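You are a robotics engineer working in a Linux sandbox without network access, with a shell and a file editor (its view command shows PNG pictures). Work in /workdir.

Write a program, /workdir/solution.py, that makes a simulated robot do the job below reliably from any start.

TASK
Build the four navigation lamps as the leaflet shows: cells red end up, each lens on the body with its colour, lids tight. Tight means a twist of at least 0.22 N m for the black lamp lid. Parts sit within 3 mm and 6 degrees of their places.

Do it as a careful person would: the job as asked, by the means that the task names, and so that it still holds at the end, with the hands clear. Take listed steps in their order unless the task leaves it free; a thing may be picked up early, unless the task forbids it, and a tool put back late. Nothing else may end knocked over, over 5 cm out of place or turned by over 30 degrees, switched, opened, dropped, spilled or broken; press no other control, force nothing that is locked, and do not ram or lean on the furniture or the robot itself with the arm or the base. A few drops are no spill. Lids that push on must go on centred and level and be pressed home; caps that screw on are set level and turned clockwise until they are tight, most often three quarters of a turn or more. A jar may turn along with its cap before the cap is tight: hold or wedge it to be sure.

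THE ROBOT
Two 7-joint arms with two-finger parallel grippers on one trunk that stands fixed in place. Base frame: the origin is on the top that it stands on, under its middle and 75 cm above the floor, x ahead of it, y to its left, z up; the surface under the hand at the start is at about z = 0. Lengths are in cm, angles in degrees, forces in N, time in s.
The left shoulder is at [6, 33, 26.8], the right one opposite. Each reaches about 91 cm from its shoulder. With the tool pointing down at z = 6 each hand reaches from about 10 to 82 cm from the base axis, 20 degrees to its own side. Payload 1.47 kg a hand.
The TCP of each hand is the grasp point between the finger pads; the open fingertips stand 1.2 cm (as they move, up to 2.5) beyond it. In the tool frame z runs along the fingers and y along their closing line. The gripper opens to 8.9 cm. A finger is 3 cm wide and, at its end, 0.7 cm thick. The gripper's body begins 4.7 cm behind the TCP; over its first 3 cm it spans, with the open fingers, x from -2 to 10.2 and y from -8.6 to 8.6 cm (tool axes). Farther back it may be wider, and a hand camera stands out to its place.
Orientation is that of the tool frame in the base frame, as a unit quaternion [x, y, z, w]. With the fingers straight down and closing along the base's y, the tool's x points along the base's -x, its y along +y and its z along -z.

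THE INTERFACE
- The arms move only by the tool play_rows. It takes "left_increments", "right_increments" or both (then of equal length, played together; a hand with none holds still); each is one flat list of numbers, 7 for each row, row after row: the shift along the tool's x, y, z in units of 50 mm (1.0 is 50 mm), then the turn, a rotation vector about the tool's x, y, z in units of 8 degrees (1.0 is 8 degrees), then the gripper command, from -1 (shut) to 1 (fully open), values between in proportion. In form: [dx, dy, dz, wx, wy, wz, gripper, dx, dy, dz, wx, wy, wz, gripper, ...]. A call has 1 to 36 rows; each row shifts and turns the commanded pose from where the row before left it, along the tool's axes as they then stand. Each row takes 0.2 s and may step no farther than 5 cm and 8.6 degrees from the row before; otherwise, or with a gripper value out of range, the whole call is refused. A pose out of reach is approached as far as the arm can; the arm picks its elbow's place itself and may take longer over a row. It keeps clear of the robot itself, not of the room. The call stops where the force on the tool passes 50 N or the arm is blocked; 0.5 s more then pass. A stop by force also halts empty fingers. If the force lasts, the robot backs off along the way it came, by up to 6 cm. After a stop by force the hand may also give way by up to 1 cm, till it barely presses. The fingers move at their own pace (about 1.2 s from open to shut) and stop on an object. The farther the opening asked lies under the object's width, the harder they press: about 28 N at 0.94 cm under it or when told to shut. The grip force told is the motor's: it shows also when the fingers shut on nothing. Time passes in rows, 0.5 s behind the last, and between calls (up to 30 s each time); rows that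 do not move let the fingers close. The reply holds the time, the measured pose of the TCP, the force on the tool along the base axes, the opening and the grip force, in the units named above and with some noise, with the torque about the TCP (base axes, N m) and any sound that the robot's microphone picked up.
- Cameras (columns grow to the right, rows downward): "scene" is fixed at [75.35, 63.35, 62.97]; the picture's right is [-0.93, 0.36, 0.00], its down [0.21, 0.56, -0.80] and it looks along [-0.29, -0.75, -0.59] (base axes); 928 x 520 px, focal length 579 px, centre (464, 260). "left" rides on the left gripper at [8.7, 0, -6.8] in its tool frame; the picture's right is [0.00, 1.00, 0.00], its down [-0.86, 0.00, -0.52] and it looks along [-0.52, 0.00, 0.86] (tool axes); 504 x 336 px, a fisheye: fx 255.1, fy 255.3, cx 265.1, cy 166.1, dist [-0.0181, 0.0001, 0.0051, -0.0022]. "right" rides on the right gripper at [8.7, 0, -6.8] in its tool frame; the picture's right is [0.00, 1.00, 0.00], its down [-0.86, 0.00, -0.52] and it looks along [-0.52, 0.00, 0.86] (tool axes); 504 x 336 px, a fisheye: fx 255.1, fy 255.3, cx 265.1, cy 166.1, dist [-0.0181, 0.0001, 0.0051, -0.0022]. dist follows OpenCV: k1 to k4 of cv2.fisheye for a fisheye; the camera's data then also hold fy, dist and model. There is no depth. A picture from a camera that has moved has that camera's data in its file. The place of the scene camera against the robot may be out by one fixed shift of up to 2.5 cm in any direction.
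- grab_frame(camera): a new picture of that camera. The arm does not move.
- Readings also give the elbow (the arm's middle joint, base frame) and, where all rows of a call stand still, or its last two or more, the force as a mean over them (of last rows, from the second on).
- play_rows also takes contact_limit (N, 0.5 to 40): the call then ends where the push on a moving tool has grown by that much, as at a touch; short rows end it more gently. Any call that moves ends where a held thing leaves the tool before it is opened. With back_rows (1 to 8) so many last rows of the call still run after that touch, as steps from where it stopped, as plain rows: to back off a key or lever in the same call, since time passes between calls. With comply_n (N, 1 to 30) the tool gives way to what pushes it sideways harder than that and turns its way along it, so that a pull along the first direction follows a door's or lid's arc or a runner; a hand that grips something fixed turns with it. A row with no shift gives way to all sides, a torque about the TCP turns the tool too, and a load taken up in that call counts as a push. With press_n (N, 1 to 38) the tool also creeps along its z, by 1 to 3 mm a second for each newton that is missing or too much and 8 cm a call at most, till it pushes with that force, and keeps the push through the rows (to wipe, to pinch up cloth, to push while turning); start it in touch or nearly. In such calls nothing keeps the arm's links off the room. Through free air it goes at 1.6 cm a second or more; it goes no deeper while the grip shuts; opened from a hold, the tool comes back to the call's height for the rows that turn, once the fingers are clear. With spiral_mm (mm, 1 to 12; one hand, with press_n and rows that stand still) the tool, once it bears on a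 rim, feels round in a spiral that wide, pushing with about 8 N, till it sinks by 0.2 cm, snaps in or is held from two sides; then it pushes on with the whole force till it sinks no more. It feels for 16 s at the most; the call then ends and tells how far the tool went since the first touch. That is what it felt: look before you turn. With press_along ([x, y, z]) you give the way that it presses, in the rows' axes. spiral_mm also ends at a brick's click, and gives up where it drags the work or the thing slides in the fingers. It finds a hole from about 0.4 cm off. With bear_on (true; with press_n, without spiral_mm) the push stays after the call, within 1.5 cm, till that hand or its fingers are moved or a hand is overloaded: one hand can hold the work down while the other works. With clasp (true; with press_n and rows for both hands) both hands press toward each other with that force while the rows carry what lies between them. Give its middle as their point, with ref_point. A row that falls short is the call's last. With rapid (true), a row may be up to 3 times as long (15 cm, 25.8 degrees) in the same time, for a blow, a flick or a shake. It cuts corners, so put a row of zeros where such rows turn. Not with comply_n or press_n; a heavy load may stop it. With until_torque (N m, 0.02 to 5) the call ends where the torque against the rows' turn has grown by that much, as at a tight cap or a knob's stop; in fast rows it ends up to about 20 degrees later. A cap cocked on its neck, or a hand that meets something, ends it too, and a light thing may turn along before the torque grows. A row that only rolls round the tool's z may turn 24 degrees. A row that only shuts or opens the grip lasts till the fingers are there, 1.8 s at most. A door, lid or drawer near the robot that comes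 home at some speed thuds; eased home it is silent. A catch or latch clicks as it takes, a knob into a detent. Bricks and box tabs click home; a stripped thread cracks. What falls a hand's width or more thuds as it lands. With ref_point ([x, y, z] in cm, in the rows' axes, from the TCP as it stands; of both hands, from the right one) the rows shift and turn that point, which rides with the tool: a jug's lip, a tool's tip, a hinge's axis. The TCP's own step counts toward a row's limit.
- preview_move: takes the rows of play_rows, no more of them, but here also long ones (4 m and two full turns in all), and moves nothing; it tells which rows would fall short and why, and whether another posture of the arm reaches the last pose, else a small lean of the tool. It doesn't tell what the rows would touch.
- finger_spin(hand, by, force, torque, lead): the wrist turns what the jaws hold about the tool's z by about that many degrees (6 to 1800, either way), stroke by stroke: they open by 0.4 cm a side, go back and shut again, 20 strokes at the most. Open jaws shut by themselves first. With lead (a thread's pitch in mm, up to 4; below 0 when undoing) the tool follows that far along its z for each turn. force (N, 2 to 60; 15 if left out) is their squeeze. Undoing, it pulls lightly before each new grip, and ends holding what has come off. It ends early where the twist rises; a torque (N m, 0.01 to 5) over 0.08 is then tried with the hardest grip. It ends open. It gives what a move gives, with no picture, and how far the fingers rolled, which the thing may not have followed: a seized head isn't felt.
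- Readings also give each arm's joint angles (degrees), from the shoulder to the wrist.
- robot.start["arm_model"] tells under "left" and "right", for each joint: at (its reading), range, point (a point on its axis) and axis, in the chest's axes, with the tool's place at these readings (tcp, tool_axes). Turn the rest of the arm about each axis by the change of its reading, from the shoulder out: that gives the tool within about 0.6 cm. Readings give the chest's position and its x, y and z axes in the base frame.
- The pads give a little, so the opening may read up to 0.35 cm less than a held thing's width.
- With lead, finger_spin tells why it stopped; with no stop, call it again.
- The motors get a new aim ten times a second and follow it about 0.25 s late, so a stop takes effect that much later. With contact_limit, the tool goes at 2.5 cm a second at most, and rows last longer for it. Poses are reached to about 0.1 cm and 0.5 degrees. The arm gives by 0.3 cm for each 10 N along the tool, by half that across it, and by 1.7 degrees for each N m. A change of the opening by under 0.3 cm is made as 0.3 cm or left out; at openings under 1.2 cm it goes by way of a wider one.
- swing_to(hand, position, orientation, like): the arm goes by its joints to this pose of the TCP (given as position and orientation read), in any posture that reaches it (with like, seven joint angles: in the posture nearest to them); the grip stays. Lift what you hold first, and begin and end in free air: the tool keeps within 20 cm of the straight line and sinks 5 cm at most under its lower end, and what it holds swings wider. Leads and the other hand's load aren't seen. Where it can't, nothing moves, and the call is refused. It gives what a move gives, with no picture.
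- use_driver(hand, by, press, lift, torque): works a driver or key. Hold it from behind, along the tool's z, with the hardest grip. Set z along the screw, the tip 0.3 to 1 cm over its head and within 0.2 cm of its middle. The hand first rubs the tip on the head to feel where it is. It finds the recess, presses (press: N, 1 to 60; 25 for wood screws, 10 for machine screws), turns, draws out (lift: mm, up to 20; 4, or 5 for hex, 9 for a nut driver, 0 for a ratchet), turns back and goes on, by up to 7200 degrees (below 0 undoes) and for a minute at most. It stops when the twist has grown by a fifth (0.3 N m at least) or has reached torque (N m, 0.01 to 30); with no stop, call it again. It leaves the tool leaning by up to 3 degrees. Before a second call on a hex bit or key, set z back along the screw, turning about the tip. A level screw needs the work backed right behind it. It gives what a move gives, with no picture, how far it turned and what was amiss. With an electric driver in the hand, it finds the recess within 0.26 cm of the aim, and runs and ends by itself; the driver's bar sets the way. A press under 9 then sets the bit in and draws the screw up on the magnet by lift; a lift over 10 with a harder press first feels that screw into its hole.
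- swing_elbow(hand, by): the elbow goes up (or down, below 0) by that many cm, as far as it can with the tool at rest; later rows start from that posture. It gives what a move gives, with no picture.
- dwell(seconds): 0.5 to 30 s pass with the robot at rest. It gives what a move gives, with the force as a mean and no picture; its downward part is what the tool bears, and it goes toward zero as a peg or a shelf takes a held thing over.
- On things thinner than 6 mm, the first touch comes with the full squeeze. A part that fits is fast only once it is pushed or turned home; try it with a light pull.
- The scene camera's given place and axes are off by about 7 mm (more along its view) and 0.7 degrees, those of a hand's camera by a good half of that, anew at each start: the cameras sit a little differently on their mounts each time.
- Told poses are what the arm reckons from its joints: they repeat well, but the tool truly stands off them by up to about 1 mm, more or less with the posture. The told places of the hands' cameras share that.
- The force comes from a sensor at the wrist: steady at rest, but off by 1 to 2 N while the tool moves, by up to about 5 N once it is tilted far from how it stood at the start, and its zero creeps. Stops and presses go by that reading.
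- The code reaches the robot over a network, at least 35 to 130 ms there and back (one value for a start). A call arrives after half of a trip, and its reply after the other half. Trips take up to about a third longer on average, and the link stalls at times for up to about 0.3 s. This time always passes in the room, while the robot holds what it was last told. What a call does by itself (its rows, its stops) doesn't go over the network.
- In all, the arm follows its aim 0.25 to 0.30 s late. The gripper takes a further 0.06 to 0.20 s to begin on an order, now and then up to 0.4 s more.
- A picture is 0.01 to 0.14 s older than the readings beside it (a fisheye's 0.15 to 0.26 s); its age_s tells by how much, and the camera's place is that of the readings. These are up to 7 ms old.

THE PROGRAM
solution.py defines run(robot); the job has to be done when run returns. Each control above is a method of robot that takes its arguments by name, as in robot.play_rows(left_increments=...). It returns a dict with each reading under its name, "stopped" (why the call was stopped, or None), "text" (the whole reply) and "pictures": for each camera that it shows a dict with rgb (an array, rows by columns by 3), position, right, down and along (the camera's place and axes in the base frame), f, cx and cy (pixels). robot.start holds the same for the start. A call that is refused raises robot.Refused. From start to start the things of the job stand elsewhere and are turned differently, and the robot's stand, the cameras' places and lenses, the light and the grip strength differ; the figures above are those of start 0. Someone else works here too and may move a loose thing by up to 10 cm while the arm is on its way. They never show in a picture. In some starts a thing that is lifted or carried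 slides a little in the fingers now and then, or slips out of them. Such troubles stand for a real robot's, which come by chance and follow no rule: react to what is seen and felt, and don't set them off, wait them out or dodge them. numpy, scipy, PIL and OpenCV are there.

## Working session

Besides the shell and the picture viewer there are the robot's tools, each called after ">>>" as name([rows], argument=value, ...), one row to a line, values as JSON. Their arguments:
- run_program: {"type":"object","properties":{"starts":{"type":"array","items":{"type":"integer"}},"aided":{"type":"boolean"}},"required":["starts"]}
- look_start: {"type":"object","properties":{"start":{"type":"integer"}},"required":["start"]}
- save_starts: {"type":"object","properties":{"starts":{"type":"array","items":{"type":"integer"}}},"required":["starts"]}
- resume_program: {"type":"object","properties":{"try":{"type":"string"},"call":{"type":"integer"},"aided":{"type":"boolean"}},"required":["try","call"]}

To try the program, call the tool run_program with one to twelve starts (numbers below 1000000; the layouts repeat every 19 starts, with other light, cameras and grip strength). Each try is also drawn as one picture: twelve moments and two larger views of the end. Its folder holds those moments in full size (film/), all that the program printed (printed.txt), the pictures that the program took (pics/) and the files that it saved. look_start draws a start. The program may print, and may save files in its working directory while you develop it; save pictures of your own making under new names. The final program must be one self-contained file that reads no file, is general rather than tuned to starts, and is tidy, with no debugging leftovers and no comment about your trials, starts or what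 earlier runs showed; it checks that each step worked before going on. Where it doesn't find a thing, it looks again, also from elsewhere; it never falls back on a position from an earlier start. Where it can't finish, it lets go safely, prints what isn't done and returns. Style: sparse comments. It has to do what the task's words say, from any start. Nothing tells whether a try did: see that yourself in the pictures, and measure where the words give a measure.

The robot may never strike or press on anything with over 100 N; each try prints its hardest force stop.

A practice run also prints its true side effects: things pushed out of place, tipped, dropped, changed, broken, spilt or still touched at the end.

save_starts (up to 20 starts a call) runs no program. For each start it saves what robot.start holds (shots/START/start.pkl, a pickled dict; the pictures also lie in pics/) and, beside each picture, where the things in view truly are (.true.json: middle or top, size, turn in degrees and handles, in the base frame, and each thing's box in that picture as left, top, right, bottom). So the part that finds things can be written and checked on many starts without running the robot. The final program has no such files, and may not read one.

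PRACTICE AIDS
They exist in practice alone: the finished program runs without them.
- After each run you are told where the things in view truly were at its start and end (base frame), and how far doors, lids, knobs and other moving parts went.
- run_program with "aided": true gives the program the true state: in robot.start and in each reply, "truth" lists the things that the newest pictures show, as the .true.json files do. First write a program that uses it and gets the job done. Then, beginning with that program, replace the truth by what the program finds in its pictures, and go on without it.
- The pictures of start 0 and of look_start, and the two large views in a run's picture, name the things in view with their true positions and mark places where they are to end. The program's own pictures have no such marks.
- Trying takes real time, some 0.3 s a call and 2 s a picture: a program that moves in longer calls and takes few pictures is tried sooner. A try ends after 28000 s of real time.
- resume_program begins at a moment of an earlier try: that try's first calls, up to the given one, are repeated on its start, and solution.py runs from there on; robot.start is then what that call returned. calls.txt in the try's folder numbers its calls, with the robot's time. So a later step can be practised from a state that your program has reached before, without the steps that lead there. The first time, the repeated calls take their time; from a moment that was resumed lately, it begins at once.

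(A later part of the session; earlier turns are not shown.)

View /tmp/t.png

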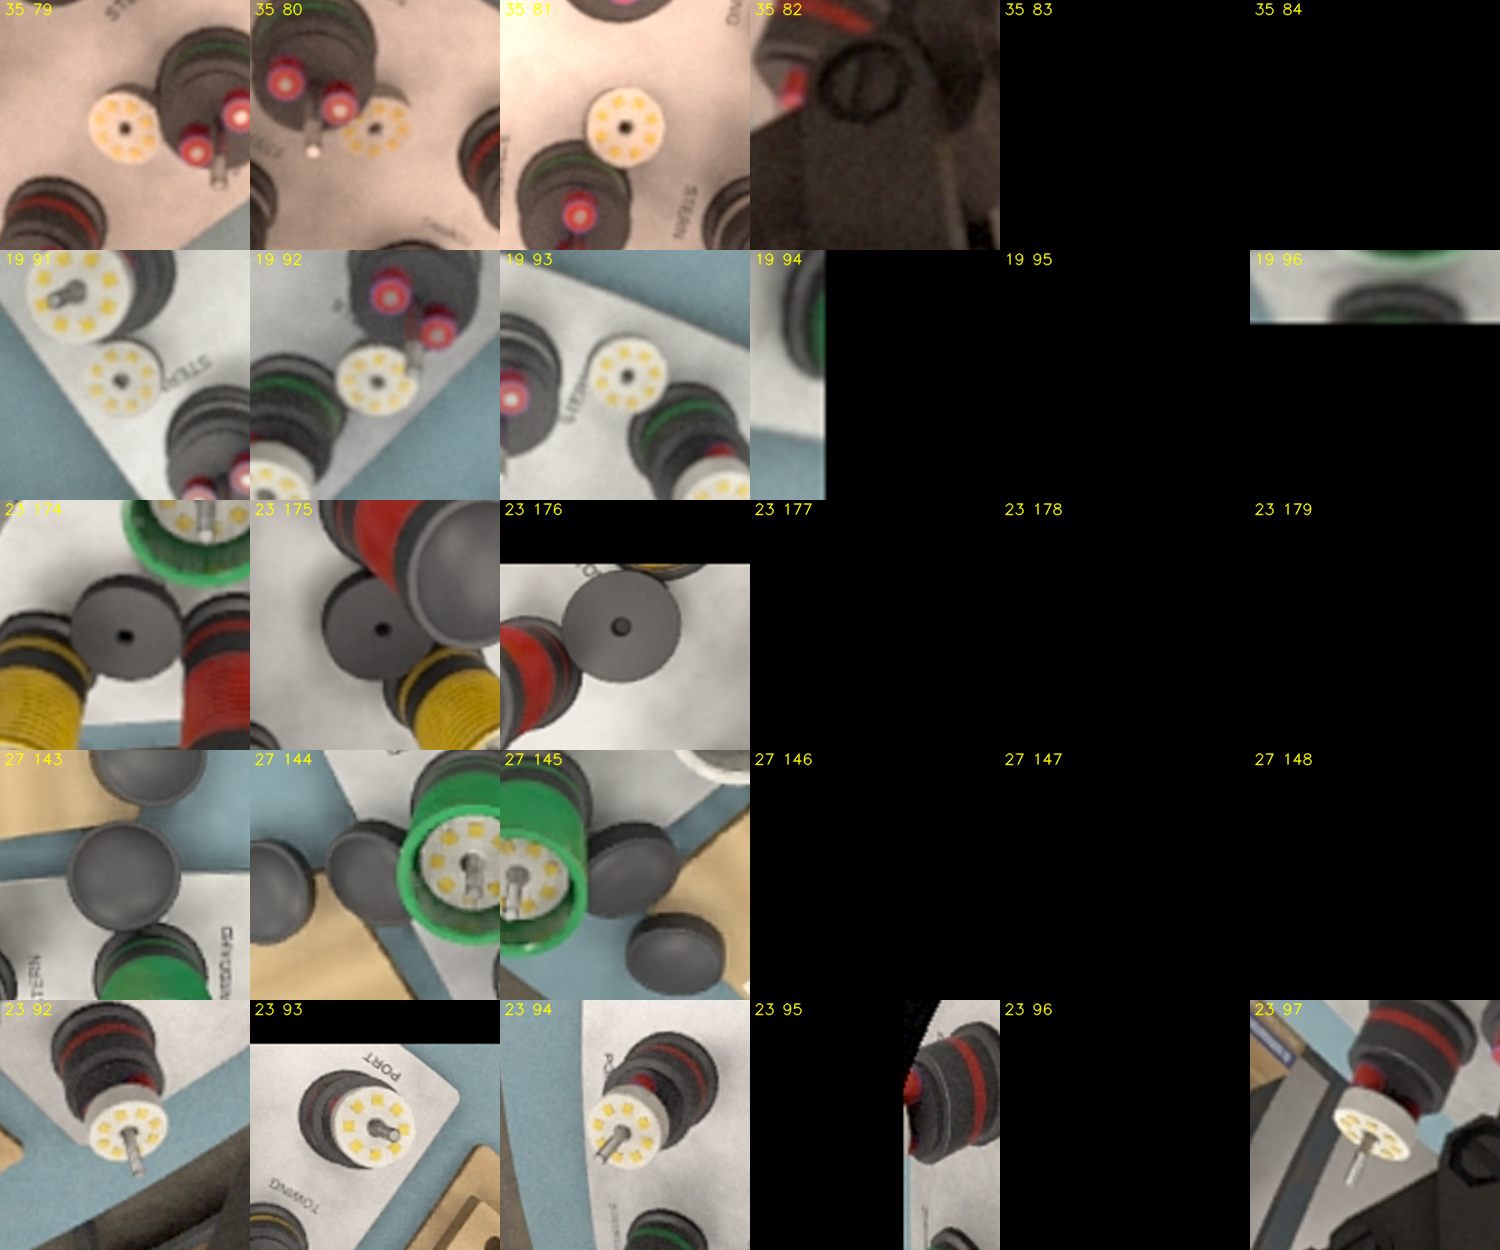

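```bash
cd /workdir && ls && wc -l src/*.py && cat mk.sh
```

```text
cmap.py
conf_t.py
conf_v.py
cover.py
dbg.py
det.py
det2.py
det3.py
det4.py
dev.py
dims.py
dims2.py
err_t.py
ev.py
feas_t.py
fit1.py
flip_t.py
g1.py
g2.py
grip.py
hold_t.py
hv.py
ik_t.py
mk.sh
mont.py
ms.py
nl.py
pics
plan_t.py
pos_t.py
prof.py
ref_t.py
runs
sh.py
shape_t.py
shots
solution.py
src
src_014
src_021
start0
stats.py
sub.py
tilt_t.py
v
   188 src/a_core.py
   475 src/b_vision.py
   209 src/b_world.py
   219 src/c_arm.py
   177 src/d_plan.py
   422 src/e_job.py
    20 src/x1.py
    23 src/x2.py
    14 src/x3.py
    44 src/x4.py
    31 src/x5.py
    20 src/x6.py
    23 src/x7.py
    35 src/x8.py
    10 src/x9.py
    45 src/x_base.py
    23 src/x_drop.py
    23 src/x_flip.py
    83 src/z_dev.py
  2084 total
#!/bin/sh
# usage: mk.sh [final] ; builds solution.py
cd /workdir; F="src/a_core.py src/b_vision.py src/b_world.py src/c_arm.py src/d_plan.py src/e_job.py"
if [ "$1" = final ]; then cat $F > solution.py; else cat $F src/z_dev.py $1 > solution.py; fi
python -c "import solution" && rm -rf __pycache__
```

```bash
cd /workdir && cat src/a_core.py src/b_vision.py
```

```text
"""Builds the four navigation lamps in the leaflet's order: cells, LED rings, lenses, lids.

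Lengths are in cm and angles in degrees. Everything is located with the hand cameras, by fitting
the outlines of cylinders to the pictures; each camera's mount is calibrated on the lamp rack.
"""
import heapq
import itertools
from collections import namedtuple
from dataclasses import dataclass, replace
from functools import lru_cache

import cv2
import numpy as np
from scipy.ndimage import gaussian_filter1d, maximum_filter
from scipy.spatial.transform import Rotation

UP = np.array([0.0, 0.0, 1.0])
COLOURS = ("red", "green", "yellow", "white")

# seat: height of its foot in the lamp; entry: height at which its foot first meets the lamp;
# bite: how far below its top the fingertips take it; marks: circles on its top (radius, rise).
Shape = namedtuple("Shape", "radius height seat entry bite marks")
SHAPES = {
    "cell": Shape(0.68, 4.88, 2.0, 5.6, 0.95, ((0.24, 0.09),)),
    "ring": Shape(1.89, 1.20, 7.0, 11.0, 0.95, ((0.34, 0.0),)),
    "lens": Shape(2.58, 4.60, 5.2, 5.6, 2.40, ((2.18, -0.08),)),
    "lid": Shape(2.70, 1.20, 9.8, 11.0, 1.00, ()),
}
STOCK = [("lens", colour, 1) for colour in COLOURS] + [("lid", "black", 4), ("ring", "white", 4), ("cell", "blue", 8)]
CELL_RED_FROM = 3.7
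BOARD_TOP, HOLDER_TOP, PLATE_TOP = 0.9, 2.4, 1.0

HOLDER_PITCH, HOLDER_RIM = 5.0, 2.6
LEAFLET_SLOPE, LEAFLET_TOP = 1.8, 27.0
STEP = 0.25
GRID = np.stack(np.meshgrid(np.arange(10, 86, STEP), np.arange(-66, 66, STEP), [0.0], indexing="ij"), -1)[:, :, 0]


def unit(v):
    return v / (np.linalg.norm(v, axis=-1, keepdims=True) + 1e-12)


def turn(axis, degrees):
    return cv2.Rodrigues(unit(np.asarray(axis, float)) * np.radians(degrees))[0]


def angle(a, b):
    return float(np.degrees(np.arccos(np.clip(unit(a) @ unit(b), -1, 1))))


def tipping(a, b):
    """The least rotation that takes direction a to direction b."""
    axis = np.cross(a, b)
    return turn(axis if np.linalg.norm(axis) > 1e-9 else across(a)[0], angle(a, b))


def across(axis):
    u = unit(np.cross(axis, UP if abs(axis[2]) < 0.9 else (0.0, 1.0, 0.0)))
    return u, np.cross(axis, u)


def heading(degrees):
    return np.array([np.cos(np.radians(degrees)), np.sin(np.radians(degrees)), 0.0])


def ramp(x, low, high):
    return np.clip((x - low) / (high - low), 0, 1)


def radials(axis, count):
    u, v = across(axis)
    t = (np.arange(count) + 0.5) * 2 * np.pi / count
    return np.outer(np.cos(t), u) + np.outer(np.sin(t), v)


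@dataclass
class Cylinder:
    centre: np.ndarray
    axis: np.ndarray
    radius: float
    height: float

    @property
    def top(self):
        return self.centre + self.axis * self.height / 2

    @property
    def foot(self):
        return self.centre - self.axis * self.height / 2

    @property
    def drop(self):
        """How far it reaches below its centre."""
        up = min(1.0, abs(self.axis[2]))
        return up * self.height / 2 + np.sqrt(1 - up * up) * self.radius

    def rims(self, count=20):
        out = self.radius * radials(self.axis, count)
        return np.concatenate([self.foot + out, self.top + out])

    def distance(self, points):
        d = points - self.centre
        along = d @ self.axis
        out = np.sqrt(np.maximum((d * d).sum(-1) - along ** 2, 0)) - self.radius
        past = np.abs(along) - self.height / 2
        return np.hypot(np.maximum(out, 0), np.maximum(past, 0)) + np.minimum(np.maximum(out, past), 0)

    def hides(self, points, eye, margin):
        o, d = points - self.centre, eye - points
        oa, da = o @ self.axis, d @ self.axis + 1e-9
        a = (d * d).sum(-1) - da ** 2 + 1e-9
        b = (o * d).sum(-1) - oa * da
        disc = b * b - a * ((o * o).sum(-1) - oa ** 2 - (self.radius + margin) ** 2)
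        root = np.sqrt(np.maximum(disc, 0))
        half = self.height / 2 + margin
        t0, t1 = (-half - oa) / da, (half - oa) / da
        enter = np.maximum(np.maximum((-b - root) / a, np.minimum(t0, t1)), 0)
        leave = np.minimum(np.minimum((-b + root) / a, np.maximum(t0, t1)), 1)
        return (disc > 0) & (enter < leave)


def column(xy, radius, z0, z1):
    return Cylinder(np.array([xy[0], xy[1], (z0 + z1) / 2]), UP, radius, z1 - z0)


@dataclass(eq=False)
class Part(Cylinder):
    """A loose part; its axis points to the end that is up in the finished lamp."""
    kind: str
    colour: str
    __eq__, __hash__ = object.__eq__, object.__hash__

    @staticmethod
    def make(kind, colour, centre, axis=UP):
        shape = SHAPES[kind]
        return Part(np.array(centre, float), np.array(axis, float), shape.radius, shape.height, kind, colour)

    @property
    def shape(self):
        return SHAPES[self.kind]

    @property
    def lies(self):
        return abs(self.axis[2]) < 0.75

    def moved(self, centre, axis=None):
        return replace(self, centre=np.array(centre, float), axis=self.axis if axis is None else unit(axis))

    def to_world(self, pose):
        return self.moved(pose[0] + pose[1] @ self.centre, pose[1] @ self.axis)

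    def to_tool(self, pose):
        return self.moved((self.centre - pose[0]) @ pose[1], self.axis @ pose[1])


def fingertip(opening):
    """How far the fingertips stand beyond the TCP: the fingers swing on 5.5 cm links."""
    return float(np.sqrt(5.5 ** 2 - (opening / 2 - 0.9) ** 2) - 3.0)


def finger_boxes(opening):
    """Boxes (low corner, high corner) round both fingers, in the tool frame."""
    t, y = fingertip(opening), opening / 2
    one = np.array([[[-1.5, y, t - 1.4], [1.5, y + 0.75, t]],
                    [[-1.5, y, t - 4.0], [1.5, y + 1.2, t - 1.4]],
                    [[-1.6, y + 0.1, t - 6.2], [1.6, y + 2.6, t - 3.9]],
                    [[-1.2, y + 1.0, -8.5], [1.2, y + 4.2, t - 5.6]]])
    return np.concatenate([one, np.sort(one * (1, -1, 1), axis=1)])


HAND_BOXES = np.array([[[-2.1, -4.5, -8.0], [2.1, 4.5, -4.7]],
                       [[-3.8, -5.0, -15.0], [3.8, 5.0, -8.0]],
                       [[-5.9, -1.9, -11.8], [-3.8, 1.9, -7.4]],
                       [[7.0, -1.7, -9.2], [10.6, 1.7, -4.7]],
                       [[3.8, -0.8, -13.5], [8.0, 0.8, -8.5]],
                       [[-4.6, -4.6, -29.0], [4.6, 4.6, -15.0]]])


@lru_cache(maxsize=None)
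def hand_points(opening):
    """Points all over the outside of the hand, in the tool frame."""
    points = []
    for low, high in np.concatenate([finger_boxes(opening), HAND_BOXES]):
        gap = 0.55 if high[2] > -7 else 1.4
        lattice = np.meshgrid(*[np.linspace(a, b, int((b - a) / gap) + 2) for a, b in zip(low, high)])
        lattice = np.stack(lattice, -1).reshape(-1, 3)
        points.append(lattice[((lattice == low) | (lattice == high)).any(1)])
    return np.concatenate(points)


# ---------------------------------------------------------------- pictures

class Camera:
    """What is learnt about one hand camera: the error of its mount and its colour cast."""

    def __init__(self):
        self.shift, self.twist, self.gains = np.zeros(3), np.eye(3), np.ones(3, np.float32)


class Shot:
    """One fisheye picture, with the pose and opening of the hand that took it."""

    def __init__(self, picture, camera, pose, opening):
        self.camera, self.pose, self.boxes = camera, pose, finger_boxes(opening)
        self.raw = np.asarray(picture["rgb"], np.float32)
        self.told = np.array(picture["position"], float)
        u, _, vt = np.linalg.svd(np.column_stack([picture["right"], picture["down"], picture["along"]]))
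        self.told_axes = u @ vt
        self.focal = np.array([picture["f"], picture["fy"]])
        self.middle = np.array([picture["cx"], picture["cy"]])
        self.dist = np.r_[np.asarray(picture["dist"], float)[::-1], 1.0]
        self.maps = self.gains = self.load = None

    @property
    def eye(self):
        return self.told + self.told_axes @ self.camera.shift

    @property
    def axes(self):
        return self.told_axes @ self.camera.twist

    def project(self, points):
        q = (points - self.eye) @ self.axes
        r = np.hypot(q[..., 0], q[..., 1]) + 1e-12
        t = np.minimum(np.arctan2(r, q[..., 2]), 1.5)
        return q[..., :2] * (t * np.polyval(self.dist, t * t) / r)[..., None] * self.focal + self.middle

    def ray(self, pixels):
        m = (np.asarray(pixels, float) - self.middle) / self.focal
        d = np.linalg.norm(m, axis=-1, keepdims=True) + 1e-12
        t = d
        for _ in range(4):
            t = d / np.polyval(self.dist, t * t)
        return np.concatenate([m / d * np.sin(t), np.cos(t)], -1) @ self.axes.T

    def on_level(self, pixel, z):
        d = self.ray(pixel)
        return self.eye + d * (z - self.eye[2]) / min(d[2], -1e-3)

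    def sees(self, points, solids=(), margin=0.1):
        uv = self.project(points)
        rows, cols = self.raw.shape[:2]
        ok = (uv[:, 0] > 4) & (uv[:, 0] < cols - 5) & (uv[:, 1] > 4) & (uv[:, 1] < rows - 20)
        ok &= np.linalg.norm((uv - self.middle) / self.focal, axis=1) < 0.98
        rest = np.flatnonzero(ok & (uv[:, 1] > 0.55 * rows))
        if len(rest):
            start = (points[rest] - self.pose[0]) @ self.pose[1]
            way = (self.eye - self.pose[0]) @ self.pose[1] - start + 1e-9
            t = (self.boxes[:, :, None] + np.array([-1, 1])[:, None, None] * (0.1, -0.03, 0.1) - start) / way
            ok[rest] = ~(np.maximum(t.min(1).max(-1), 0.02) < t.max(1).min(-1)).any(0)
        for solid in solids:
            ok[ok] = ~solid.hides(points[ok], self.eye, margin)
        return ok

    def sample(self, name, uv):
        flat = uv.reshape(-1, uv.shape[-2], 2).astype(np.float32)
        image = self.map(name)
        out = cv2.remap(image, flat, None, cv2.INTER_LINEAR, borderMode=cv2.BORDER_REPLICATE)
        return out.reshape(uv.shape[:-1] + image.shape[2:])

    def map(self, name):
        if self.gains is not self.camera.gains:
            self.gains = self.camera.gains
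            self.maps = colour_maps(np.minimum(self.raw * self.gains, 255 * self.gains.min()))
        return self.maps[name]

    def plan_view(self, names, grid, solids=()):
        """Maps sampled at a grid of points, NaN where these are out of view."""
        seen = self.sees(grid.reshape(-1, 3), [*solids, self.load] if self.load else solids).reshape(grid.shape[:2])
        uv = self.project(grid)
        return [np.where(seen, self.sample(name, uv), np.nan) for name in names]


def colour_maps(rgb):
    """The picture, and for each colour of the scene how well each pixel matches it (0 to 1)."""
    soft = cv2.GaussianBlur(rgb, (0, 0), 0.7)
    r, g, b = (soft[..., i] + 8 for i in range(3))
    warm, cool = np.log(r / g), np.log(b / g)
    table = 1 - ramp(np.hypot(warm + 0.23, cool - 0.08), 0.08, 0.14)
    value = soft.max(2)
    level = value / (np.percentile(value[table > 0.5], 65) if table.sum() > 500 else 130.0)
    grey = 1 - ramp(np.hypot(warm - 0.03, cool + 0.06), 0.10, 0.18)
    red = ramp(warm, 0.4, 0.7) * ramp(cool + warm * 0.5, -0.4, -0.1)
    blue = ramp(cool, 0.16, 0.34) * (1 - ramp(warm, 0.3, 0.6))
    maps = dict(
        rgb=rgb, value=rgb.max(2), pale=rgb.min(2), red=red, blue=blue, table=table * ramp(level, 0.2, 0.35),
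        green=ramp(-warm, 0.1, 0.4) * ramp(-cool, 0.06, 0.22),
        yellow=ramp(-cool - 0.7 * warm, 0.45, 0.75) * ramp(warm, -0.1, 0.1),
        white=grey * ramp(level, 0.5, 0.8),
        black=np.maximum(grey * (1 - ramp(level, 0.75, 1.0)), 1 - ramp(level, 0.26, 0.4)),
        wood=(1 - ramp(np.hypot(warm - 0.2, (cool + 0.4) * 0.6), 0.09, 0.15)) * ramp(level, 0.35, 0.5),
        led=ramp(-cool, 0.12, 0.35) * ramp(level, 0.5, 0.7) * (1 - ramp(warm, 0.3, 0.5)),
        cell=np.maximum(np.maximum(red, blue), ramp(warm + 2 * np.minimum(cool, 0.1), 0.12, 0.3) * ramp(warm, 0.03, 0.12)))
    return {name: np.ascontiguousarray(m, np.float32) for name, m in maps.items()}


# ---------------------------------------------------------------- outline fitting

def rim(centre, axis, radius, count):
    """Points, tangents and outward directions of a circle."""
    out = radials(axis, count)
    return np.stack([centre + radius * out, np.cross(axis, out), out])


def flanks(solid, eye, count):
    """The same for the two straight sides of a cylinder's silhouette."""
    d = eye - solid.centre
    d = d - (d @ solid.axis) * solid.axis
    reach = np.linalg.norm(d)
    if reach < 1.3 * solid.radius:
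        return np.zeros((3, 0, 3))
    c, side = solid.radius / reach, np.cross(solid.axis, d / reach)
    out = np.repeat([c * d / reach + s * np.sqrt(1 - c * c) * side for s in (-1, 1)], count, axis=0)
    along = np.tile(np.linspace(-0.4, 0.4, count), 2)[:, None] * solid.height * solid.axis
    return np.stack([solid.centre + along + solid.radius * out, np.broadcast_to(solid.axis, out.shape), out])


def facing(line, eye):
    return (line[2] * unit(eye - line[0])).sum(1)


def silhouette(solid, eye, count=28):
    lines = [flanks(solid, eye, int(np.clip(solid.height / solid.radius * count / 7, 2, count / 2)))]
    for end, sign in ((solid.top, 1), (solid.foot, -1)):
        line = rim(end, solid.axis, solid.radius, count)
        lines.append(line[:, (facing(line, eye) > 0) != (sign * solid.axis @ (eye - end) > 0)])
    return np.concatenate(lines, 1)


def outline(part, eye):
    """The silhouette of a part and the edges that show within it."""
    count = 24 if part.kind == "cell" else 48
    lines = [silhouette(part, eye, count)]
    sign = 1 if part.axis @ (eye - part.centre) > 0 else -1
    end = part.top if sign > 0 else part.foot
    if sign * part.axis @ unit(eye - end) > 0.25:
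        line = rim(end, part.axis, part.radius, count)
        if part.kind in ("ring", "lens"):
            lines.append(line[:, facing(line, eye) > 0])
        if sign > 0 or part.kind != "cell":
            lines += [rim(end + sign * rise * part.axis, part.axis, r, count if r > 1 else 12) for r, rise in part.shape.marks]
    if part.kind == "cell":
        line = rim(part.foot + CELL_RED_FROM * part.axis, part.axis, part.radius, count)
        lines.append(line[:, facing(line, eye) > 0.2])
    return np.concatenate(lines, 1)


def normals(shot, line):
    """Pixels of an outline, their outward normals, and how far each moves outward per cm of shift."""
    uv = shot.project(line[0])
    slope = (shot.project(line[0][None] + 0.01 * np.eye(3)[:, None]) - uv) / 0.01
    t = np.einsum("knc,nk->nc", slope, line[1])
    n = unit(np.column_stack([t[:, 1], -t[:, 0]]))
    gain = np.einsum("knc,nc->nk", slope, n)
    flip = np.where((gain * line[2]).sum(1) < 0, -1, 1)[:, None]
    return uv, n * flip, gain * flip


def find_edges(shot, line, name, sign, reach, least):
    """Searches across an outline for edges; gives the points, gains, offsets (px) and which were found."""
    if not line.shape[1]:
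        return line[0], line[0], np.zeros(0), np.zeros(0, bool)
    uv, n, gain = normals(shot, line)
    steps = np.arange(-reach - 2.5, reach + 2.51, 0.5)
< truncated lines 365-382 >
...                           rows.T @ (w * offsets) + prior ** 2 * pull)
    return step


def solids_for(shot, solids, part):
    """Those solids that may hide the part in this picture."""
    way = unit(part.centre - shot.eye)
    near = []
    for solid in list(solids) + ([shot.load] if shot.load else []):
        d = solid.centre - shot.eye
        if np.linalg.norm(d - (d @ way) * way) < np.hypot(solid.radius, solid.height / 2) + 3.6:
            near.append(solid)
    return near


def visible(part, shot, line, solids):
    seen = shot.sees(line[0], solids)
    if part.kind == "cell" and abs(part.axis[2]) > 0.8:
        seen &= line[0, :, 2] > HOLDER_TOP + 0.2
    return seen


def paint(part):
    return {"cell": "cell", "lid": "black"}.get(part.kind, part.colour)


def fit_part(start, shots, solids, coarse=(), fine=(2.0, 1.5, 1.5), shift=1.0, tilt=20.0, frame=np.eye(3), pivot=None):
    """Refines a pose on the part's colour (coarse reaches, px), then on all its edges (fine reaches).

    shift and tilt tell how far off the given pose may be, along the frame's axes and about them at the pivot.
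    Gives the part and the share of its edges that agree.
    """
    prior = 1 / np.r_[np.ones(3) * shift, np.ones(3) * np.radians(tilt)]
    pivot = start.centre if pivot is None else pivot
    near = [solids_for(shot, solids, start) for shot in shots]
    part, change, found = start, np.zeros(6), 0.0
    for stage, reach in enumerate(tuple(coarse) + tuple(fine)):
        rough = stage < len(coarse)
        search = (paint(part), -1, reach, 0.06) if rough else ("rgb", 0, reach, 4.0)
        rows, offsets, total = [np.zeros((0, 6))], [np.zeros(0)], 0
        for shot, hiding in zip(shots, near):
            line = silhouette(part, shot.eye) if rough else outline(part, shot.eye)
            points, gain, offset, ok = find_edges(shot, line[:, visible(part, shot, line, hiding)], *search)
            lever = points - pivot - frame @ change[:3]
            rows.append(np.hstack([gain @ frame, np.cross(lever, gain) @ frame])[ok])
            offsets.append(offset[ok])
            total += len(ok)
        rows, offsets = np.concatenate(rows), np.concatenate(offsets)
        if len(offsets) < 8:
            return part, 0.0
        step = robust_step(rows, offsets, max(0.35, reach / 4), prior, -change)
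        change = change + step
        spin = cv2.Rodrigues(frame @ change[3:])[0]
        part = start.moved(pivot + frame @ change[:3] + spin @ (start.centre - pivot), spin @ start.axis)
        found = np.sum(np.abs(offsets - rows @ step) < 0.7) / total
    return part, float(found)


def locate(guess, shots, solids):
    """The pose that fits best near a rough guess, and the share of its edges that agree."""
    flat = guess.kind in ("ring", "lid")
    rough = fit_part(guess, shots, solids, (9, 6, 4, 3), (), 2.0, 0.5 if flat else 30.0)[0]
    fits = [fit_part(rough, shots, solids, fine=(3.0, 2.0, 1.5))]
    if flat and 0.25 < fits[0][1] < 0.8:
        fits += [fit_part(rough.moved(rough.centre, rough.axis + 0.33 * way), shots, solids, fine=(3.0, 2.0, 1.5))
                 for way in radials(rough.axis, 5)]
    return max(fits, key=lambda fit: fit[1])


def fit_load(was, shot, solids):
    """The pose of the part in the hand: about as it was, unless one that has slid down or swung fits much better."""
    at, axes = shot.pose
    closing = unit(axes[:, 1] * (1, 1, 0))
    frame = np.column_stack([np.cross(closing, UP), closing, UP])
    pinch = at + (fingertip(2 * was.radius) - was.shape.bite / 2) * axes[:, 2]

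    def edges(part):
        return max(visible(part, shot, outline(part, shot.eye), ()).sum(), 1)

    def fits(drops, swings, shift, tilt):
        for drop, swing in itertools.product(drops, swings):
            spin = turn(closing, swing)
            guess = was.moved(pinch + spin @ (was.centre - pinch) - drop * UP, spin @ was.axis)
            part, agree = fit_part(guess, [shot], solids, (), (3.0, 2.0, 1.5, 1.5), shift, tilt, frame, pinch)
            unlikely = angle(part.axis, was.axis) / 200 + 2 * max(part.foot[2] - was.foot[2] - 0.1, 0) * (not swing)
            yield part, agree * min(edges(part) / edges(was), 1) - unlikely

    drops = np.arange(0, was.shape.bite, 0.22)
    now, agree = next(fits([0], [0], (0.02, 0.06, 0.03), (0.6, 0.3, 0.01)))
    for enough, margin, *freedom in ((0.85, 0.1, drops, [0], (0.02, 0.06, 0.3), (0.6, 2.0, 0.01)),
                                     (0.36, 0.2, drops[::2], (0, -12, 12, -25, 25), (0.4, 0.06, 0.3), (1.0, 10.0, 1.0))):
        if agree < enough:
            other, better = max(fits(*freedom), key=lambda fit: fit[1])
            if better > agree + margin:
                now, agree = other, better
    return now


def looks_like_top(part, shot, face):
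    """How much a face looks like the top, from 0 to 1: a ring has its LEDs there, a lid has its hole below."""
    circle = shot.project(rim(face, part.axis, 1.25, 40)[0])[None]
    if part.kind == "ring":
        return ramp(shot.sample("led", circle).mean(), 0.05, 0.3)
    middle = shot.sample("value", shot.project(rim(face, part.axis, 0.2, 8)[0])[None])
    return ramp(middle.min() / (np.median(shot.sample("value", circle)) + 1), 0.5, 0.8)


def contrast(part, shot, solids):
    """How much more the part's colour shows just inside its silhouette than outside; None if hidden."""
    line = silhouette(part, shot.eye, 16)
    seen = visible(part, shot, line, solids)
    if seen.mean() < 0.4:
        return None
    uv, n, _ = normals(shot, line[:, seen])
    depth = np.clip(0.26 * shot.focal[0] / np.linalg.norm(part.centre - shot.eye), 1.8, 5.0)
    inside, outside = shot.sample(paint(part), np.stack([uv - depth * n, uv + depth * n]))
    score = float(np.mean(inside - 0.6 * outside))
    view = unit(shot.eye - part.centre)
    if part.kind == "cell":
        near = unit(np.cross(part.axis, np.cross(view, part.axis))) * part.radius
        spots = shot.project(part.foot + near + np.outer([2.2, 2.9, 4.1, 4.5], part.axis))[None]
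        ends = (shot.sample("blue", spots) - shot.sample("red", spots))[0] * (1, 1, -1, -1)
        score += 0.5 * (float(np.mean(ends if abs(part.axis @ view) < 0.95 else
                                      ends[2:] if part.axis @ view > 0 else ends[:2])) - 0.8)
    elif part.kind != "lens" and abs(part.axis @ view) > 0.5:
        match = looks_like_top(part, shot, part.top) if part.axis @ view > 0 else 1 - looks_like_top(part, shot, part.foot)
        score += 0.4 * (match - 0.6)
    return score


def likeness(part, shots, solids):
    """The mean contrast over the pictures that show the part, and their number."""
    scores = [s for s in (contrast(part, shot, solids_for(shot, solids, part)) for shot in shots) if s is not None]
    return (float(np.mean(scores)) if scores else 0.0), len(scores)


def right_way(part, shots, solids):
    """The part, end for end if it clearly looks more like that; a lens is the same either way."""
    other = part.moved(part.centre, -part.axis)
    if part.kind == "lens":
        return other if other.axis[2] > 0.75 else part
    return other if likeness(other, shots, solids)[0] > likeness(part, shots, solids)[0] + 0.15 else part


# ---------------------------------------------------------------- the rack

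class Rack:
    """The plate with the four lamp bodies, and the parts that sit in them."""
    SPOTS = np.array([[-6.0, -5.0, 0], [-6.0, 5.0, 0], [6.0, -5.0, 0], [6.0, 5.0, 0]])
    WELL, TOP, POST = 1.18, 5.6, 11.0

    def __init__(self):
        self.origin, self.yaw = np.zeros(3), 0.0
        self.colours = [None] * 4
        self.filled = {}

    def spot(self, lamp, side=0):
        return self.origin + turn(UP, self.yaw) @ (self.SPOTS[lamp] + (side * self.WELL, 0, 0))

    def corners(self, margin=0.0):
        return self.origin + (np.sign(self.SPOTS) * np.add((11.5, 10.2, 0), margin)) @ turn(UP, self.yaw).T

    def bears(self, part):
        return any(np.linalg.norm((part.centre - self.spot(lamp))[:2]) < 2.6 for lamp in range(4))

    def vacant(self, kind):
        seats = [(kind, lamp, side) for lamp in range(4) for side in ((-1, 1) if kind == "cell" else (0,))]
        return [seat for seat in seats if seat not in self.filled]

    def seated(self, seat, colour=None):
        kind, lamp, side = seat
        shape = SHAPES[kind]
        return Part.make(kind, colour or self.filled[seat], self.spot(lamp, side) + (shape.seat + shape.height / 2) * UP)

    def solids(self):
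        out = []
        for lamp in range(4):
            spot = self.spot(lamp)
            out.append(column(spot, 2.55, spot[2] + 1.7, spot[2] + 5.2))
            out.append(column(spot, 2.15, spot[2] + 5.2, spot[2] + self.TOP))
            out.append(column(spot, 0.25, spot[2] + self.TOP, spot[2] + self.POST))
        return out + [self.seated(seat) for seat in self.filled]

    def around(self, seat):
        """The solids that may hide the part in that seat: not those that it covers."""
        spot = self.spot(seat[1])
        return [s for s in self.solids() if seat[0] == "cell" or s.radius < 0.5 or np.linalg.norm((s.centre - spot)[:2]) > 2]

    def outline(self, shot):
        """Visible edges of the bodies, each with its outward direction toward the brighter side."""
        eye, solids, lines = shot.eye, self.solids(), []
        for lamp in range(4):
            spot = self.spot(lamp)
            foot = rim(spot + 1.17 * UP, UP, 2.97, 36)
            shoulder = rim(spot + 5.12 * UP, UP, 2.57, 36)
            low, high = rim(spot + 2.9 * UP, UP, 2.6, 30), rim(spot + 3.52 * UP, UP, 2.57, 30)
            low[2] *= -1
            own = [foot[:, facing(foot, eye) > 0], shoulder[:, facing(shoulder, eye) < -0.05],
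                   flanks(column(spot, 2.57, spot[2] + 3.7, spot[2] + 5.1), eye, 4),
                   low[:, facing(low, eye) < -0.35], high[:, facing(high, eye) > 0.35]]
            own += [rim(self.spot(lamp, side) + self.TOP * UP, UP, 0.725, 20) for side in (-1, 1)
                    if ("cell", lamp, side) not in self.filled]
            line = np.concatenate(own, 1)
            body = solids[3 * lamp:3 * lamp + 2]
            others = solids[:3 * lamp] + solids[3 * lamp + 2:] + ([shot.load] if shot.load else [])
            seen = shot.sees(line[0], solids_for(shot, others, body[0]), 0.08)
            lines.append(line[:, seen & ~body[0].hides(line[0], eye, -0.05) & ~body[1].hides(line[0], eye, -0.05)])
        return np.concatenate(lines, 1)

    def fit(self, shots, reaches=(4, 2.5, 1.5, 1.5), calibrate=False):
        """Fits its place, and on request the camera's mount; gives the share of edges that agree."""
        camera, loose = shots[0].camera, 1.0 if calibrate else 1e4
        prior = np.r_[0.3, 0.3, 1.0 if calibrate else 8.0, 3.0, np.full(3, 2.0 * loose), np.full(3, 80.0 * loose)]
        found = 0.0
        for reach in reaches:
            rows, offsets, total = [], [], 0
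            for shot in shots:
                points, gain, offset, ok = find_edges(shot, self.outline(shot), "value", 1, reach, 2.5)
                rows.append(np.column_stack([gain, np.cross(points - self.origin, gain)[:, 2], -gain @ shot.told_axes,
                                             -np.cross(points - shot.eye, gain) @ shot.told_axes])[ok])
                offsets.append(offset[ok])
                total += len(ok)
            rows, offsets = np.concatenate(rows), np.concatenate(offsets)
            if len(offsets) < 30:
                return 0.0
            pull = np.r_[0, 0, -self.origin[2], 0, -camera.shift, -Rotation.from_matrix(camera.twist).as_rotvec()]
            step = robust_step(rows, offsets, max(0.3, reach / 5), prior, pull * np.r_[[1] * 4, [calibrate] * 6])
            self.origin, self.yaw = self.origin + step[:3], self.yaw + np.degrees(step[3])
            if calibrate:
                camera.shift = camera.shift + step[4:7]
                camera.twist = Rotation.from_rotvec(step[7:]).as_matrix() @ camera.twist
            found = np.sum(np.abs(offsets - rows @ step) < 0.7) / total
        return float(found)

    def search(self, shots, known=False):
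        """Looks for a pale plate with four dark feet in a plan view; gives how well the best place matches."""
        grid = GRID[::2, ::2] + 1.2 * UP
        views = np.array([shot.plan_view(["pale"], grid)[0] for shot in shots])
        seen = ~np.isnan(views).all(0)
        pale = np.nan_to_num(views).max(0)
        pale = np.where(seen, pale, np.median(pale[seen])).astype(np.float32)
        x, y = np.meshgrid(*[np.arange(-34, 35) * 0.5] * 2, indexing="ij")
        best = (-1.0, None, None)
        for yaw in range(0, 180, 3):
            c, s, _ = heading(yaw)
            u, v = np.abs(c * x + s * y), np.abs(c * y - s * x)
            plate = (u < 11.3) & (v < 10.0)
            model = np.where(np.hypot(u - 6, v - 5) < 2.9, -2.0, np.where(plate, 1.0, -0.3))
            used = (u < 12.8) & (v < 11.5)
            model = ((model - model[used].mean()) * used).astype(np.float32)
            match = cv2.filter2D(pale, -1, model)
            mean = cv2.filter2D(pale, -1, (used / used.sum()).astype(np.float32))
            power = cv2.filter2D(pale * pale, -1, used.astype(np.float32)) - used.sum() * mean ** 2
            match /= np.sqrt((np.maximum(power, 0) + used.sum() * 200.0) * (model ** 2).sum())
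            i, j = np.unravel_index(match.argmax(), match.shape)
            if match[i, j] > best[0]:
                best = (float(match[i, j]), grid[i, j] * (1, 1, 0), yaw)
        self.origin = best[1]
        self.yaw = self.yaw + (best[2] - self.yaw + 90) % 180 - 90 if known else float(best[2])
        return best[0]

    def balance(self, shots):
        """Sets the camera's colour gains so that the plate is grey."""
        spots = np.array([(x, y, PLATE_TOP) for x in np.linspace(-10, 10, 15) for y in np.linspace(-8, 8, 13)
                          if np.hypot(abs(x) - 6, abs(y) - 5) > 3.8]) @ turn(UP, self.yaw).T + self.origin
        pixels = []
        for shot in shots:
            uv = np.round(shot.project(spots[shot.sees(spots, self.solids(), 0.6)])).astype(int)
            pixels.append(shot.raw[uv[:, 1], uv[:, 0]] + 1)
        pixels = np.concatenate(pixels)
        shots[0].camera.gains = np.median(pixels[:, 1:2] / pixels, axis=0).astype(np.float32)

    def read_colours(self, shots):
        votes = np.zeros((4, 4))
        for lamp, shot in itertools.product(range(4), shots):
            band = rim(self.spot(lamp) + 3.2 * UP, UP, 2.6, 40)
            points = band[0][(facing(band, shot.eye) > 0.35) & shot.sees(band[0], self.solids(), 0.0)]
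            if len(points):
                votes[lamp] += [shot.sample(c, shot.project(points)[None]).sum() for c in COLOURS]
        votes /= votes.sum(1, keepdims=True) + 1e-6
        order = max(itertools.permutations(range(4)), key=lambda p: votes[range(4), p].sum())
        self.colours = [COLOURS[i] for i in order]
```

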